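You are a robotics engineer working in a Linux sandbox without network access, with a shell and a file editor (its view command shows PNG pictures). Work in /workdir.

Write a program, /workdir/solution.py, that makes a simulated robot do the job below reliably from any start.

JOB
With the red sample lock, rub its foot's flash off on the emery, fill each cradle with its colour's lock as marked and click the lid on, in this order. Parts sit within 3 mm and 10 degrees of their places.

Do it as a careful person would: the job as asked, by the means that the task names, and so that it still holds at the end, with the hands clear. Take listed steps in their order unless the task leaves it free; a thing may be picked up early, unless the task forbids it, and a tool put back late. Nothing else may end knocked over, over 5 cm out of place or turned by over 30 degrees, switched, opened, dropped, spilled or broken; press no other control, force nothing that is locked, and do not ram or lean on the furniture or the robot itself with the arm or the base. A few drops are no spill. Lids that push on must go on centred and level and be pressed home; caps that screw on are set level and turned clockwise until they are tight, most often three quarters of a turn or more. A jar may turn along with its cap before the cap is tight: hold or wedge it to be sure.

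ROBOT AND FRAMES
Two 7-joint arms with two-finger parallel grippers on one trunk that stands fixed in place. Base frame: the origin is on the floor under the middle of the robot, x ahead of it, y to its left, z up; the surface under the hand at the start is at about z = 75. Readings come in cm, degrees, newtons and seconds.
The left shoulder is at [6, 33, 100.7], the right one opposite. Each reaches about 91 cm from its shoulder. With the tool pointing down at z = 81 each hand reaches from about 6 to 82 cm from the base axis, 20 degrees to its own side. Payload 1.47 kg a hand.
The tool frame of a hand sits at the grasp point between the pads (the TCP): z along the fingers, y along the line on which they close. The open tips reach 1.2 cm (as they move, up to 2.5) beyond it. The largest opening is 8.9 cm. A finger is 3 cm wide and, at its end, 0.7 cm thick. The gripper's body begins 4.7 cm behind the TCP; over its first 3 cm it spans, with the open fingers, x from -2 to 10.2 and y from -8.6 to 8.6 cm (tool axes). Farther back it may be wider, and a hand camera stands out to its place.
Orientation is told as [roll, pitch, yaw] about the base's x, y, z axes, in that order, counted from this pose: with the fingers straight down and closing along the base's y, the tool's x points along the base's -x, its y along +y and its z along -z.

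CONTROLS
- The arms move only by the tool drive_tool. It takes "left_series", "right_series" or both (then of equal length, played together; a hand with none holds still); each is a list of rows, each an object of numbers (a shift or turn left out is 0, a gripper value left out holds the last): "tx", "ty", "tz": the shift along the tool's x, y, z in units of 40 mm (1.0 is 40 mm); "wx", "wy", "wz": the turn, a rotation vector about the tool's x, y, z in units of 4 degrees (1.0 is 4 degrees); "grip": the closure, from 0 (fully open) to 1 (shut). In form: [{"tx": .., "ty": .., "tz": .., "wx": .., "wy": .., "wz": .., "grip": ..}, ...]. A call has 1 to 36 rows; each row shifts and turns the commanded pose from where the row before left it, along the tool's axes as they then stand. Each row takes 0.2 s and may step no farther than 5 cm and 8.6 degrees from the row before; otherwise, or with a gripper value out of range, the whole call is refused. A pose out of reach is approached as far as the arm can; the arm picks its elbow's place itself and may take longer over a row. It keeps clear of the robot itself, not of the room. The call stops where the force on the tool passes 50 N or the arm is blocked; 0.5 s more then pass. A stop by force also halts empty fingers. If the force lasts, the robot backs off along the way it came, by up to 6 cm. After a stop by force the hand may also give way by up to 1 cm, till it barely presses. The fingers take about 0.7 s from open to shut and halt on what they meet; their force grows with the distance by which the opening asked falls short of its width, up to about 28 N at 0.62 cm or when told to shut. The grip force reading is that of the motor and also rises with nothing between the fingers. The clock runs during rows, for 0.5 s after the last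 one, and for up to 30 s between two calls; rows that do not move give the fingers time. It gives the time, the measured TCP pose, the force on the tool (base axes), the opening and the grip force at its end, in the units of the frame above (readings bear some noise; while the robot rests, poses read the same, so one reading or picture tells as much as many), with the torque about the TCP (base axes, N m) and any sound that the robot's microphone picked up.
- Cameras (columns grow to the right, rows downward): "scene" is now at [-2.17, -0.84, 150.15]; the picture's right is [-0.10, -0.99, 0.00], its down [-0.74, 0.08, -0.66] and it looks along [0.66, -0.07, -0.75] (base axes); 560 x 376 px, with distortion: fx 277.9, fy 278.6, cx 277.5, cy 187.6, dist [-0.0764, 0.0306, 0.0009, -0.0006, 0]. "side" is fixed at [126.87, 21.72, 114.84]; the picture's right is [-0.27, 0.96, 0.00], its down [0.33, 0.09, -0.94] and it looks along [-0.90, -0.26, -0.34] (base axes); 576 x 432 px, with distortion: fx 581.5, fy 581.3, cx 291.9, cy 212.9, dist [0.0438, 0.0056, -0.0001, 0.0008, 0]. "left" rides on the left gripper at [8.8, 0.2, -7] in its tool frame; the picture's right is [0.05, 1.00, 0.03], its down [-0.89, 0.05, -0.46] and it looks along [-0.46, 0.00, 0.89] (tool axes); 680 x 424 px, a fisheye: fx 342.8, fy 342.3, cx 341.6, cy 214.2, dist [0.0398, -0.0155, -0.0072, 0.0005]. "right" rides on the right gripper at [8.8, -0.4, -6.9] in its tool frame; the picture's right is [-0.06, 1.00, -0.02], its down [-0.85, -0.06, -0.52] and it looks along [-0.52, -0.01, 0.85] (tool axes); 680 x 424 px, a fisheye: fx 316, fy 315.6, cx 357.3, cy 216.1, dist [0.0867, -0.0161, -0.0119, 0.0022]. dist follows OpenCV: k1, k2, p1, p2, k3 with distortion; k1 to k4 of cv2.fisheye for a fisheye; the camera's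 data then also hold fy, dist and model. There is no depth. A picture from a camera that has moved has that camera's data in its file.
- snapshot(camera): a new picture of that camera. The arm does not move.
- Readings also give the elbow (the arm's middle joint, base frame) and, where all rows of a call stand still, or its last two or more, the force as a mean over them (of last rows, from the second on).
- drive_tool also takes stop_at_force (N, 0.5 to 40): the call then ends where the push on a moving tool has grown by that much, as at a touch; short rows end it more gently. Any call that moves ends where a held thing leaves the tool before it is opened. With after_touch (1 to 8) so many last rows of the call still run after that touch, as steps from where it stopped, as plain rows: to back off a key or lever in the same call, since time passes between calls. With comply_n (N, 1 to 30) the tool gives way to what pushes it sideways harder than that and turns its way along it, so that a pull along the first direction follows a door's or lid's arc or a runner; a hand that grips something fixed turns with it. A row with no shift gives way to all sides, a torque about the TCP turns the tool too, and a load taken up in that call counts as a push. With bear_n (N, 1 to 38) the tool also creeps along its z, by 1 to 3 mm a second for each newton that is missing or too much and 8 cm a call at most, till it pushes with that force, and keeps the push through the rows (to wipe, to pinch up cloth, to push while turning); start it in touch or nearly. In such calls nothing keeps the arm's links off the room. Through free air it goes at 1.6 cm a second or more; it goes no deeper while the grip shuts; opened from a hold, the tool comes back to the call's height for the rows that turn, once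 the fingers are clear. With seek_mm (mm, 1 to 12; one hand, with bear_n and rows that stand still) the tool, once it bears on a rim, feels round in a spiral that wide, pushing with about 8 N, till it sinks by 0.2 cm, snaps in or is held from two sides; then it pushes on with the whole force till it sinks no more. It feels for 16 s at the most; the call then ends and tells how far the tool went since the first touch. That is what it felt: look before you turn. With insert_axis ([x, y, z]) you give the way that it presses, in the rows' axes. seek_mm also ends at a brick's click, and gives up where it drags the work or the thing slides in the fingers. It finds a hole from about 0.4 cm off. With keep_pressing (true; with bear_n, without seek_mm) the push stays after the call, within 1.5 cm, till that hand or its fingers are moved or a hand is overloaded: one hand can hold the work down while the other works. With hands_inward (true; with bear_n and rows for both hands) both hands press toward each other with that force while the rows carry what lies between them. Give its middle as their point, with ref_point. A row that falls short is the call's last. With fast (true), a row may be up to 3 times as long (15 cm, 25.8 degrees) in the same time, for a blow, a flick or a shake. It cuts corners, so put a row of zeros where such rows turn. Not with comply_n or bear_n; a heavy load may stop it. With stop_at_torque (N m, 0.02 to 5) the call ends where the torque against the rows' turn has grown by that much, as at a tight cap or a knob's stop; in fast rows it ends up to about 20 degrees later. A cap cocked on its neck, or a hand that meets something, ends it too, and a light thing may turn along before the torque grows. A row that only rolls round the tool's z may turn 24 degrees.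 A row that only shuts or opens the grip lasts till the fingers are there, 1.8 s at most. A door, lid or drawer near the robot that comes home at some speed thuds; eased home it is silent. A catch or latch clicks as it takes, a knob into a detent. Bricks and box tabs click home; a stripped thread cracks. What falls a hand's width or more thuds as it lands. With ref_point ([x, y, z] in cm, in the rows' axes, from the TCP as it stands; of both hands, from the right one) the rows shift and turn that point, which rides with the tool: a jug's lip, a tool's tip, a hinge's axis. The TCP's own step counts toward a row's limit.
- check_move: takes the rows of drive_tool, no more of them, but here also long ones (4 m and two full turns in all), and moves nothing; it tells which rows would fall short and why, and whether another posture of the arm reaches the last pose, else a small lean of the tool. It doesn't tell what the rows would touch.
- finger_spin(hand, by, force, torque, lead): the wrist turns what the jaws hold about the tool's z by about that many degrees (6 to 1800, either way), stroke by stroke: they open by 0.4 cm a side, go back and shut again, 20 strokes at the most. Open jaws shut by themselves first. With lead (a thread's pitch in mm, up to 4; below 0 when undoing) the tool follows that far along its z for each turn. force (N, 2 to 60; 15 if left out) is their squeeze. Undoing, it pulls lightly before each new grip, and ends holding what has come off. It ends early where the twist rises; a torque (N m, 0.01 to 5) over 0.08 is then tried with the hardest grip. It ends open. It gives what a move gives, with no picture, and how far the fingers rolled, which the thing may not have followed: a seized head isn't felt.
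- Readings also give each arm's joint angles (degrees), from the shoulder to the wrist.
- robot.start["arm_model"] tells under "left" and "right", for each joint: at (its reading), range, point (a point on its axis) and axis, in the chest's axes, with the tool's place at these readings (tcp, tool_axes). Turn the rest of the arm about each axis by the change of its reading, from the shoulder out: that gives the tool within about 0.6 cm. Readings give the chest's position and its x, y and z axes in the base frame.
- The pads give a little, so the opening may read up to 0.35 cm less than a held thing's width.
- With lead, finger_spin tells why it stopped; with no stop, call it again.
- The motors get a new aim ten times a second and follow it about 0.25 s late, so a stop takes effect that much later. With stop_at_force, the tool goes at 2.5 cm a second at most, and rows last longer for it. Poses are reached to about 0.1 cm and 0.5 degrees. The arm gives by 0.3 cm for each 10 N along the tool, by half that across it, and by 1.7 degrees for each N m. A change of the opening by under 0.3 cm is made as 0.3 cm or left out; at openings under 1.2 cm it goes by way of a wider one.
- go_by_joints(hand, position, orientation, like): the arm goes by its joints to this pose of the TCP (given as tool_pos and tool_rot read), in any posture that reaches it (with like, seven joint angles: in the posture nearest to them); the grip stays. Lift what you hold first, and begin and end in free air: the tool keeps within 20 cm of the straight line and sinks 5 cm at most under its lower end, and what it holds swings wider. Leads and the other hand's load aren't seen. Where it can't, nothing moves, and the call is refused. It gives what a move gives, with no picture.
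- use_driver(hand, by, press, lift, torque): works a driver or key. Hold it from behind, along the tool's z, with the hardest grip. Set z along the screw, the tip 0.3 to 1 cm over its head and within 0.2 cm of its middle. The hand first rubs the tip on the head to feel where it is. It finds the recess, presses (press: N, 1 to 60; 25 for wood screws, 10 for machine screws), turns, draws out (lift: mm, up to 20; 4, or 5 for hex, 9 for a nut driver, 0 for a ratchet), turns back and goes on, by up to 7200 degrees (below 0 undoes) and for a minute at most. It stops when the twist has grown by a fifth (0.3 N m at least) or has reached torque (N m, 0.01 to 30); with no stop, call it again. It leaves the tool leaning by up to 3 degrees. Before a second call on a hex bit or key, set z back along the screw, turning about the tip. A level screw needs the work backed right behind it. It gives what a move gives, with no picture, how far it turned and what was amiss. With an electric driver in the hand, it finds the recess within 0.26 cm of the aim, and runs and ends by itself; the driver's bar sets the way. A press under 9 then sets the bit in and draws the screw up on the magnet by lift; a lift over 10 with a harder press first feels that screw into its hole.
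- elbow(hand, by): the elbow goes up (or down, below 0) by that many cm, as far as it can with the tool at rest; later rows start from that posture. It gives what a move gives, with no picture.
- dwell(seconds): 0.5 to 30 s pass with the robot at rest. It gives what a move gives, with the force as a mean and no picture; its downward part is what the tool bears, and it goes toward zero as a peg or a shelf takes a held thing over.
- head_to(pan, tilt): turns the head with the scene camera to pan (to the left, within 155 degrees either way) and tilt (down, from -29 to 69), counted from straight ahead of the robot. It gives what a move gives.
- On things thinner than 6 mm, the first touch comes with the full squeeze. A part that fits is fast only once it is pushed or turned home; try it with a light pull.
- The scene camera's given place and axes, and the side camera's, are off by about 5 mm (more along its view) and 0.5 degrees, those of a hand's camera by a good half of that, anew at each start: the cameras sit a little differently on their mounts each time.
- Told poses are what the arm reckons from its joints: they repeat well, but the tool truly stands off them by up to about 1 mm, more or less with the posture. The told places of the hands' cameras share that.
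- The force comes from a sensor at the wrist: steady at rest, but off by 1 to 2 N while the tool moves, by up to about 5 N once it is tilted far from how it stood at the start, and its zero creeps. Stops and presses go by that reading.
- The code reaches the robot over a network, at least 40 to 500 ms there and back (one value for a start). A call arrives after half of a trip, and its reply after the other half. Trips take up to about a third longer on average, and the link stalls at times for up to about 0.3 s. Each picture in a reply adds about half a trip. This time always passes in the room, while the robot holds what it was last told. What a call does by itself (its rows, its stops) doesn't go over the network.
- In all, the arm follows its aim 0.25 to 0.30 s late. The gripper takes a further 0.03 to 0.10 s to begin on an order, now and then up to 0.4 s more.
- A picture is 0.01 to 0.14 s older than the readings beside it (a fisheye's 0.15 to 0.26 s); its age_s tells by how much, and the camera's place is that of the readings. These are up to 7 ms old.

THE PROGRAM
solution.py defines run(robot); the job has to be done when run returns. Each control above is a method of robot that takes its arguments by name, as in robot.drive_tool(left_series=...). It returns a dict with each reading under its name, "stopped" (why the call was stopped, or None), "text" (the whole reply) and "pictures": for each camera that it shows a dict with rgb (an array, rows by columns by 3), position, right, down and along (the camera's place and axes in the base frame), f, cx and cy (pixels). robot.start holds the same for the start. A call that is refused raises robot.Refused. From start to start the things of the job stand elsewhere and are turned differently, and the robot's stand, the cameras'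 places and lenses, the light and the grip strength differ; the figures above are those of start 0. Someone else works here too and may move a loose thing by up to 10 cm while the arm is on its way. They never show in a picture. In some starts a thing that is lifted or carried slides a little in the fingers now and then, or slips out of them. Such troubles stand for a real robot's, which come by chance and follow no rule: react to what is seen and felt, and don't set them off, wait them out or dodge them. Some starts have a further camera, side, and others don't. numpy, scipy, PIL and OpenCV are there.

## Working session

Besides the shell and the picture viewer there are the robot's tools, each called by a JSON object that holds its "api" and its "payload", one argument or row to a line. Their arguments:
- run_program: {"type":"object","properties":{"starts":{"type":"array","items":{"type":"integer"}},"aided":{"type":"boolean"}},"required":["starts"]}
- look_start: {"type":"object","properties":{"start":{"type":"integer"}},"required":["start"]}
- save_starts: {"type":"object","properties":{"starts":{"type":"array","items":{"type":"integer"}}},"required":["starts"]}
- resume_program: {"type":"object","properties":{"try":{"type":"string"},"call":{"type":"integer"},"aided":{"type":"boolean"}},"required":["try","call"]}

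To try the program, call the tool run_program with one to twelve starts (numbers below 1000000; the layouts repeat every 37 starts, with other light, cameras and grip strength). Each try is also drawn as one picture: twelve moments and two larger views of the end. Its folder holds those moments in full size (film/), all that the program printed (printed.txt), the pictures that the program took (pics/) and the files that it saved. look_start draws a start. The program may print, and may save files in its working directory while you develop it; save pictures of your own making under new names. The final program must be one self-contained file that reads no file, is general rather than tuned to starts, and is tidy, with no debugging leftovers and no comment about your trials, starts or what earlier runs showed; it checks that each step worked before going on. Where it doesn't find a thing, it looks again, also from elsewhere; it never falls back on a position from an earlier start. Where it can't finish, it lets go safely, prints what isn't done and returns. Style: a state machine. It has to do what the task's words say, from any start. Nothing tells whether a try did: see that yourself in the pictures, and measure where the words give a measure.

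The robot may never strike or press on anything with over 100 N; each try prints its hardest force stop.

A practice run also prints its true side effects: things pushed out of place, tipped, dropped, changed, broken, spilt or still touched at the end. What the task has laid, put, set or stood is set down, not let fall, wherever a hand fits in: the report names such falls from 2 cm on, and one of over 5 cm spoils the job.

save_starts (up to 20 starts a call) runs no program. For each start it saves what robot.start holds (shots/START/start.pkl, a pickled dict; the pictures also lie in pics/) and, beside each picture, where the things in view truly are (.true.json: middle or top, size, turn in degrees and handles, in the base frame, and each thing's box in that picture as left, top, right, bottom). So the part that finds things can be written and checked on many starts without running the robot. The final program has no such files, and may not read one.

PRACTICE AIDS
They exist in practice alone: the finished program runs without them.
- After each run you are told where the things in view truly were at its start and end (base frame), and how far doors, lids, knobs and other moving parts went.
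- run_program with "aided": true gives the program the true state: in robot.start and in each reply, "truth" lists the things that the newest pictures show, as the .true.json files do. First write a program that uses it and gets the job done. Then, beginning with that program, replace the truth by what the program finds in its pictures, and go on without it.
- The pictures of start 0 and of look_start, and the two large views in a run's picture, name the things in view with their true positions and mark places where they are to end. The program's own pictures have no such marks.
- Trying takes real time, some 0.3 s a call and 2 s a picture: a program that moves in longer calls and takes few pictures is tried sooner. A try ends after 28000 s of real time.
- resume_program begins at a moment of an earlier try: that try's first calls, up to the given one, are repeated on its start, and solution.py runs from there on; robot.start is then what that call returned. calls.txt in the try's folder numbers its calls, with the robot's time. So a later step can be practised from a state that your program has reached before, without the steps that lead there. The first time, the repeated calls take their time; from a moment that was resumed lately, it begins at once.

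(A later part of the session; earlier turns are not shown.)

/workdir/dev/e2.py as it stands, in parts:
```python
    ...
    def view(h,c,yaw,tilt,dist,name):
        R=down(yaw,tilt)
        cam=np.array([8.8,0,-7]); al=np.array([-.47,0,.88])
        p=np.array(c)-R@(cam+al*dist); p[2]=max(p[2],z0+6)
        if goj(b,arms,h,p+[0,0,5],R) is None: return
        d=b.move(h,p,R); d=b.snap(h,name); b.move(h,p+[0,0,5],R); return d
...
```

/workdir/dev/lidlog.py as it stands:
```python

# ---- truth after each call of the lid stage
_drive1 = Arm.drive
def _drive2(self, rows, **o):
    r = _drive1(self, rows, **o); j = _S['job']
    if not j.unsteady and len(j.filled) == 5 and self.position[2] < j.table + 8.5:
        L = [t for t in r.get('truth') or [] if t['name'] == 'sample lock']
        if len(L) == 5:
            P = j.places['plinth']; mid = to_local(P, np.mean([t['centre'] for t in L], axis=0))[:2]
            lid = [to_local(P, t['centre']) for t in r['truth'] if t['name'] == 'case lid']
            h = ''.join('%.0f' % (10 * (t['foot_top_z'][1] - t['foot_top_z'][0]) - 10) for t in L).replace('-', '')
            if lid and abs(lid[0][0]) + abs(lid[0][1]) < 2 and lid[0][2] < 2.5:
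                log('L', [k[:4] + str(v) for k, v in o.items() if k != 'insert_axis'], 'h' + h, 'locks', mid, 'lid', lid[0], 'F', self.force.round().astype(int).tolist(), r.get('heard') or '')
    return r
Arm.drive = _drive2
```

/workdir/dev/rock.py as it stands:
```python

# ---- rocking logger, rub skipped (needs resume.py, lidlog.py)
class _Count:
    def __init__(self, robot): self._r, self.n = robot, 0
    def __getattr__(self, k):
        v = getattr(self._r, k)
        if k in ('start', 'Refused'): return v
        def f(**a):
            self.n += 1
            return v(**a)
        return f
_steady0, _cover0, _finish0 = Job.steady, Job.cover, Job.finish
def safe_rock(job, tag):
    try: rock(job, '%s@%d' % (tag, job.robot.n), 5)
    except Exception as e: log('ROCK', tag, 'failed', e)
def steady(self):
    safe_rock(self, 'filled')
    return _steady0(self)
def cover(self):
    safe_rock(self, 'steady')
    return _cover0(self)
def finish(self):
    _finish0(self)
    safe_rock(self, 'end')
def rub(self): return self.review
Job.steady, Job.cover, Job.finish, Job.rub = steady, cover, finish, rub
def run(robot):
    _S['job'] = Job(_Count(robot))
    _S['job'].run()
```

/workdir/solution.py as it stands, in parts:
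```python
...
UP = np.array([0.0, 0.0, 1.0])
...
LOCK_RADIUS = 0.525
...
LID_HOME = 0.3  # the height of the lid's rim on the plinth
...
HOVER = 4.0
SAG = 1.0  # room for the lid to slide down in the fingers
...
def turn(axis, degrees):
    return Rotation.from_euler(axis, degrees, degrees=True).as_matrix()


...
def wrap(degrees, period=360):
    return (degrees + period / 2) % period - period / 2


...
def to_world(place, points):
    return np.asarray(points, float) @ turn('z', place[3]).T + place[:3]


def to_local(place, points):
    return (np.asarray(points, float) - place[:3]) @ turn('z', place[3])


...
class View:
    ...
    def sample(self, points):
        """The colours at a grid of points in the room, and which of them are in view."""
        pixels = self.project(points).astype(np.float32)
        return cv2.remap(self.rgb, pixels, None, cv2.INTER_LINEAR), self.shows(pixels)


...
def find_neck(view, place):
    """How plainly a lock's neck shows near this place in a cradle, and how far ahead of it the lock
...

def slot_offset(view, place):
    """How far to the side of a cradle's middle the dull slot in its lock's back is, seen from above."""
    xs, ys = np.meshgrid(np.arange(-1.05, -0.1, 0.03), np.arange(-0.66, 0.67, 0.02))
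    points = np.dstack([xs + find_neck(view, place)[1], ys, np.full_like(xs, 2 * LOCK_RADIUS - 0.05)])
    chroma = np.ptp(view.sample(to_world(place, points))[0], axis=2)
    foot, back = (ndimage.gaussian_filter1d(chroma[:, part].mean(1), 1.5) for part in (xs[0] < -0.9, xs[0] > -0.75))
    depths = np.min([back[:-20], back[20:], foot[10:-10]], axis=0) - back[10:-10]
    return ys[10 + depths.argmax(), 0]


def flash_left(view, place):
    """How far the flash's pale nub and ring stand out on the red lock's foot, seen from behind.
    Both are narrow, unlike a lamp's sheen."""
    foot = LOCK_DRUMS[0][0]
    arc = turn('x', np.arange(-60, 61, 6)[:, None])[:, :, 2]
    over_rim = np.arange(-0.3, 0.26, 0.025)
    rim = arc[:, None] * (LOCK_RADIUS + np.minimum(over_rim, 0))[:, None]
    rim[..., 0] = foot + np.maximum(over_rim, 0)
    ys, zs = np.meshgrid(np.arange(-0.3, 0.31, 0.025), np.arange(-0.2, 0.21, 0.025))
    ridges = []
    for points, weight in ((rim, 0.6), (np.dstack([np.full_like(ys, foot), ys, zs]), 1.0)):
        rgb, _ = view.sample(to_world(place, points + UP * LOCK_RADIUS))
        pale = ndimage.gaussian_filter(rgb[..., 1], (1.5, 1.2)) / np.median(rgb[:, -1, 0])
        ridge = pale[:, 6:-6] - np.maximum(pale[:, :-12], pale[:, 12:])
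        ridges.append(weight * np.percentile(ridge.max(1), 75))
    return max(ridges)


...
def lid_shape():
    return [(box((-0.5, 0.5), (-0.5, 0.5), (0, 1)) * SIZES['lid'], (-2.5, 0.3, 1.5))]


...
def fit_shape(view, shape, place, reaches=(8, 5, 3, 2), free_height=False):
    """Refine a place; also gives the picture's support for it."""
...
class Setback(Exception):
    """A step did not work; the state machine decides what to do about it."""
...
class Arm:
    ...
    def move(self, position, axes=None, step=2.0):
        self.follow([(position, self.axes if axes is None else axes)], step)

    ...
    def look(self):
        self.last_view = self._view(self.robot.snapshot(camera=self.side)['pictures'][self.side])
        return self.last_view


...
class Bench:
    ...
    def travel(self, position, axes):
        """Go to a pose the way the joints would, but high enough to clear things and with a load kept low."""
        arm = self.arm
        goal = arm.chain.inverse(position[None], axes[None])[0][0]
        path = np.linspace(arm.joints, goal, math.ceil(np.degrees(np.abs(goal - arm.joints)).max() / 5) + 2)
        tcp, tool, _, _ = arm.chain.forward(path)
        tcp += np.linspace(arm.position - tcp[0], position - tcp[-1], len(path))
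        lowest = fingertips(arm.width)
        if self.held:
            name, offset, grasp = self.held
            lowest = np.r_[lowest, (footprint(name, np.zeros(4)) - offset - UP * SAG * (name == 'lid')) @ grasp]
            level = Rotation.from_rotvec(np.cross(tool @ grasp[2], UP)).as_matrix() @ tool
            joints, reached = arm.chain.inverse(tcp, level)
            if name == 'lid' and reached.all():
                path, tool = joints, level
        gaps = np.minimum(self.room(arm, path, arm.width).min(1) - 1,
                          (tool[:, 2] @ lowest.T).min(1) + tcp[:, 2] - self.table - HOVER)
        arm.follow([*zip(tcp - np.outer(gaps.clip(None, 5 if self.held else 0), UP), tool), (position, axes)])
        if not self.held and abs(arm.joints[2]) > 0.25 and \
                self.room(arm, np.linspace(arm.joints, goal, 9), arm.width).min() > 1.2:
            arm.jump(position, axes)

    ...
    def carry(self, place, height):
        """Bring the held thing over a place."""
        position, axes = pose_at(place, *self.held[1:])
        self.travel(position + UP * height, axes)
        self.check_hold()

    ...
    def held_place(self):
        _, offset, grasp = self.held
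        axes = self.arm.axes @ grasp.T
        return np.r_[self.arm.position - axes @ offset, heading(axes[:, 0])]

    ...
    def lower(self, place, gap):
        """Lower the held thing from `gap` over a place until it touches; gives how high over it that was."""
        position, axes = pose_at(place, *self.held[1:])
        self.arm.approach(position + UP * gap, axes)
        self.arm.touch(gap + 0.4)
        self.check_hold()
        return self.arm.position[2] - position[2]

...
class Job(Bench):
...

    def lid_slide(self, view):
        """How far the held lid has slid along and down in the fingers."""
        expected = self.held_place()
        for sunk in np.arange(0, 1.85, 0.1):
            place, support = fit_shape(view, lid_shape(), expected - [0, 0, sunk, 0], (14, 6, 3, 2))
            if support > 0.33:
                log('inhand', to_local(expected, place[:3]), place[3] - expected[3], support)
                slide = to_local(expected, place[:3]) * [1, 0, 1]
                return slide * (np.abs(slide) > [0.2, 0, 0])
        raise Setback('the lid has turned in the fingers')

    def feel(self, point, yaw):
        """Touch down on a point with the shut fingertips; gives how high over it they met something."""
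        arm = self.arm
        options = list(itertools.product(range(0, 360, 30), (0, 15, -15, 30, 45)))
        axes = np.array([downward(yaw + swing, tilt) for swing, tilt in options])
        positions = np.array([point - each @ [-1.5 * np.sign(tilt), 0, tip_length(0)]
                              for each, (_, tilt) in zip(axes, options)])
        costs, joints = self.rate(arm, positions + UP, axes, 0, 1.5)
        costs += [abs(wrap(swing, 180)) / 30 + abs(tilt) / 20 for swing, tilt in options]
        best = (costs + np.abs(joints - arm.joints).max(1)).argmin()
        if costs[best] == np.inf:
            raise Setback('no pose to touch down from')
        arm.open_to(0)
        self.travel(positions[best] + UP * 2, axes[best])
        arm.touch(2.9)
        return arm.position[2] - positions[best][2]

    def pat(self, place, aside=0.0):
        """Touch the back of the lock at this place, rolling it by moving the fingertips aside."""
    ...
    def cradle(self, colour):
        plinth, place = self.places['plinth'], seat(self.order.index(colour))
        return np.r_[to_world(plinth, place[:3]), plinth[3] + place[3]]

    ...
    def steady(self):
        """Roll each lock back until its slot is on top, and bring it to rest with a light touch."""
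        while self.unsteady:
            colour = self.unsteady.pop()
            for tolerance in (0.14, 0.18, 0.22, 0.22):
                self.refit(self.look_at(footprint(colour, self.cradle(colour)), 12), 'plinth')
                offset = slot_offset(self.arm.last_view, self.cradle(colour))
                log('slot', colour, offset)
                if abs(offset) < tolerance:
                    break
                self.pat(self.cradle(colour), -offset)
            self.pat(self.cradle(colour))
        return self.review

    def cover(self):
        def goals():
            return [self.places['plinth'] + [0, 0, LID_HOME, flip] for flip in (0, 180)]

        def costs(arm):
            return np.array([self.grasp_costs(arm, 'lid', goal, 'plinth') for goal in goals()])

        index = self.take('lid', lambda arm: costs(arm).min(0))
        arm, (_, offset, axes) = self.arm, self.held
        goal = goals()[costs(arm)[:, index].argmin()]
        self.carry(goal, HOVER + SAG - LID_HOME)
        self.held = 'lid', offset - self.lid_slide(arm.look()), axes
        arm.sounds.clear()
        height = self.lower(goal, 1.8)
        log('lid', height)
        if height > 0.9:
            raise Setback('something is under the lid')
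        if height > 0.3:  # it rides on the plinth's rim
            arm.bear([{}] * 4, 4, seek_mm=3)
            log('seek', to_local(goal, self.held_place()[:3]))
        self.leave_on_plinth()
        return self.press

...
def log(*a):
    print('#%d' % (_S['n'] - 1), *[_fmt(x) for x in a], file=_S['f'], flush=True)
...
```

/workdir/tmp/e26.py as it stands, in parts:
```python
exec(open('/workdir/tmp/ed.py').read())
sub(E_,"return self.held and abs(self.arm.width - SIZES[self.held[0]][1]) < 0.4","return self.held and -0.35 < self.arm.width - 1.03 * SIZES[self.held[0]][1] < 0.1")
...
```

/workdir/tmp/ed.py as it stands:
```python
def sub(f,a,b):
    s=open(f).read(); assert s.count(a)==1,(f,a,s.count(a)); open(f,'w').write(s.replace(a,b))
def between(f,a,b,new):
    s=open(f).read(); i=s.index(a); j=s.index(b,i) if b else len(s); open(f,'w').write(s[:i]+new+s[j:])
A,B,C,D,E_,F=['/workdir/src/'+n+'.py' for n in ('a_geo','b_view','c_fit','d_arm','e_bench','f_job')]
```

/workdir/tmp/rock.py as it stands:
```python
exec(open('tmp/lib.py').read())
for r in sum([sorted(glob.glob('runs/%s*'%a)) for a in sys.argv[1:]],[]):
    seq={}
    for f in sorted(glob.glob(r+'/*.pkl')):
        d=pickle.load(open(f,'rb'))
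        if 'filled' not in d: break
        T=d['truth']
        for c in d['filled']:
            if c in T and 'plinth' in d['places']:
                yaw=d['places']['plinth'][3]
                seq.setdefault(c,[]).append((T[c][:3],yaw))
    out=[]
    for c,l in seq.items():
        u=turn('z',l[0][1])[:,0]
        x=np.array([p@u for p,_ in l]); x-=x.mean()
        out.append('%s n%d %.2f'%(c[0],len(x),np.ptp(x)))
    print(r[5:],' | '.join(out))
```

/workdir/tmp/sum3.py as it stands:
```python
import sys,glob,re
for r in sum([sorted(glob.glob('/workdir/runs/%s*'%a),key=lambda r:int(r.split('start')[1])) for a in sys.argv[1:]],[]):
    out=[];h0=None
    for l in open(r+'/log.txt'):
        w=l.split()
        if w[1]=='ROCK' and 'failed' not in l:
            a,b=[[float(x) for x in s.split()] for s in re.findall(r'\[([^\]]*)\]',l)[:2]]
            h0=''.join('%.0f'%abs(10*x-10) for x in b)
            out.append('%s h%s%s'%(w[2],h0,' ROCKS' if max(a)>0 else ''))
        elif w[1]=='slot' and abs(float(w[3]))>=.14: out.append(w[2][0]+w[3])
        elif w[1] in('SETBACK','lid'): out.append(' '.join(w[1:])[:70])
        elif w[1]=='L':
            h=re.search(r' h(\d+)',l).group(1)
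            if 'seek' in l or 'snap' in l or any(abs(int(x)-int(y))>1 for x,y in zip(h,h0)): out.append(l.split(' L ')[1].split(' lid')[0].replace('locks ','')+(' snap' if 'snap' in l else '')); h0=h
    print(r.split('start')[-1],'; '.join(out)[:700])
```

View /workdir/tmp/sl2.png

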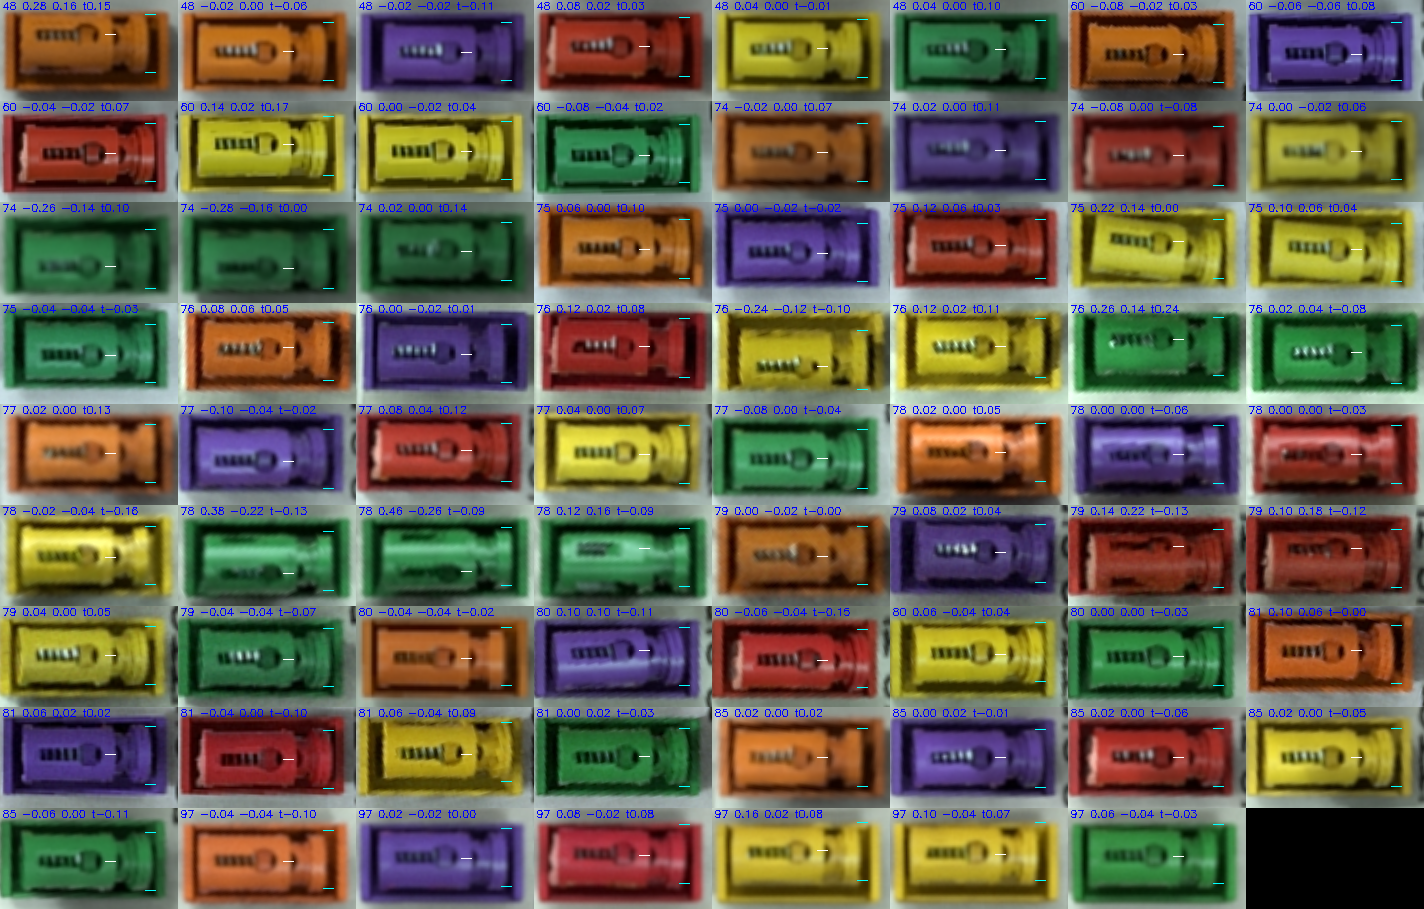

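```bash
cd /workdir && cp -r src src_bak_2000 && cat > tmp/e1.py <<'EOF'
exec(open('/workdir/tmp/ed.py').read())
between(B,'def slot_offset','def flash_left','''def slot_offset(view, place):
    """How far to the side of a cradled lock's middle the dull slot in its back is, seen from above."""
    xs, ys = np.meshgrid(np.arange(-1.05, 0.2, 0.03), np.arange(-0.8, 0.81, 0.02))
    points = to_world(place, np.dstack([xs + find_neck(view, place)[1], ys, np.full_like(xs, LOCK_RADIUS)]))
    flanks, top = (np.ptp(view.sample(points + UP * height)[0], axis=2) for height in (0, LOCK_RADIUS - 0.05))
    rise = ndimage.gaussian_filter1d(flanks.mean(1), 2, order=1)
    aside = ys[10:-10, 0] - ys[34 + (rise[10:23] - rise[58:71]).argmax(), 0]
    foot, back = (ndimage.gaussian_filter1d(top[:, part].mean(1), 1.5) for part in (xs[0] < -0.9, xs[0] > -0.6))
    depths = np.min([back[:-20], back[20:], foot[10:-10]], axis=0) - back[10:-10]
    return aside[np.where(np.abs(aside) < 0.35, depths, -np.inf).argmax()]


''')
sub(F,'(0.14, 0.18, 0.22, 0.22)','(0.09, 0.11, 0.11, 0.13, 0.13)')
sub(F,"self.pat(self.cradle(colour), -offset)","self.pat(self.cradle(colour), np.clip(-2 * offset, -0.4, 0.4))")
between(F,'    def lid_slide','    def feel','''    def lid_grasp(self, view):
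        """The grasp of the held lid as it is now: it may have slid along, slid down or swung in the fingers."""
        expected, (_, offset, axes) = self.held_place(), self.held
        for sunk in np.arange(0, 1.85, 0.1):
            place, support = fit_shape(view, lid_shape(), expected - [0, 0, sunk, 0], (14, 6, 3, 2))
            if support > 0.33:
                log('inhand', to_local(expected, place[:3]), place[3] - expected[3], support)
                slide, swing = to_local(expected, place[:3]) * [1, 0, 1], turn('z', 0.8 * (expected[3] - place[3]))
                return swing @ (offset - slide * (np.abs(slide) > [0.2, 0, 0])), swing @ axes
        raise Setback('the lid has turned in the fingers')

    def try_on(self, goal):
        """Lower the held lid to its goal and, while it rides on the plinth's rim, to places just beside it.
        Tells whether it has sunk over the rim."""
        heights = []
        for x, y in ((0, 0), (0, 1), (1, 0), (0, -1), (-1, 0), (1, 1), (1, -1), (-1, -1), (-1, 1), (0, 0)):
            if heights:
                self.arm.move(self.arm.position + UP * 0.4, step=0.1)
            place = np.r_[to_world(goal, [0.13 * x, 0.13 * y, 0]), goal[3]]
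            heights.append(self.lower(place, max(heights) + 0.3 if heights else 1.8))
            log('lid', heights[-1], x, y, to_local(goal, self.held_place()[:3])[:2], wrap(self.held_place()[3] - goal[3]))
            if heights[0] > 0.9:
                raise Setback('something is under the lid')
            if heights[-1] < max(0.27, max(heights) - 0.35):
                return True
        return False

''')
sub(F,'''        arm, (_, offset, axes) = self.arm, self.held
        goal = goals()[costs(arm)[:, index].argmin()]
        self.carry(goal, HOVER + SAG - LID_HOME)
        self.held = 'lid', offset - self.lid_slide(arm.look()), axes
        arm.sounds.clear()
        height = self.lower(goal, 1.8)
        log('lid', height)
        if height > 0.9:
            raise Setback('something is under the lid')
        if height > 0.3:  # it rides on the plinth's rim
''','''        arm = self.arm
        goal = goals()[costs(arm)[:, index].argmin()]
        self.carry(goal, HOVER + SAG - LID_HOME)
        self.held = 'lid', *self.lid_grasp(arm.look())
        arm.sounds.clear()
        if not self.try_on(goal):
''')
EOF
python3 tmp/e1.py && sed -i 's/>=.14: out/>=.09: out/' tmp/sum3.py && ./mk.sh && cat dev/resume.py dev/lidlog.py dev/rock.py >> solution.py && python3 -m py_compile solution.py
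```

```text
(no output)
```

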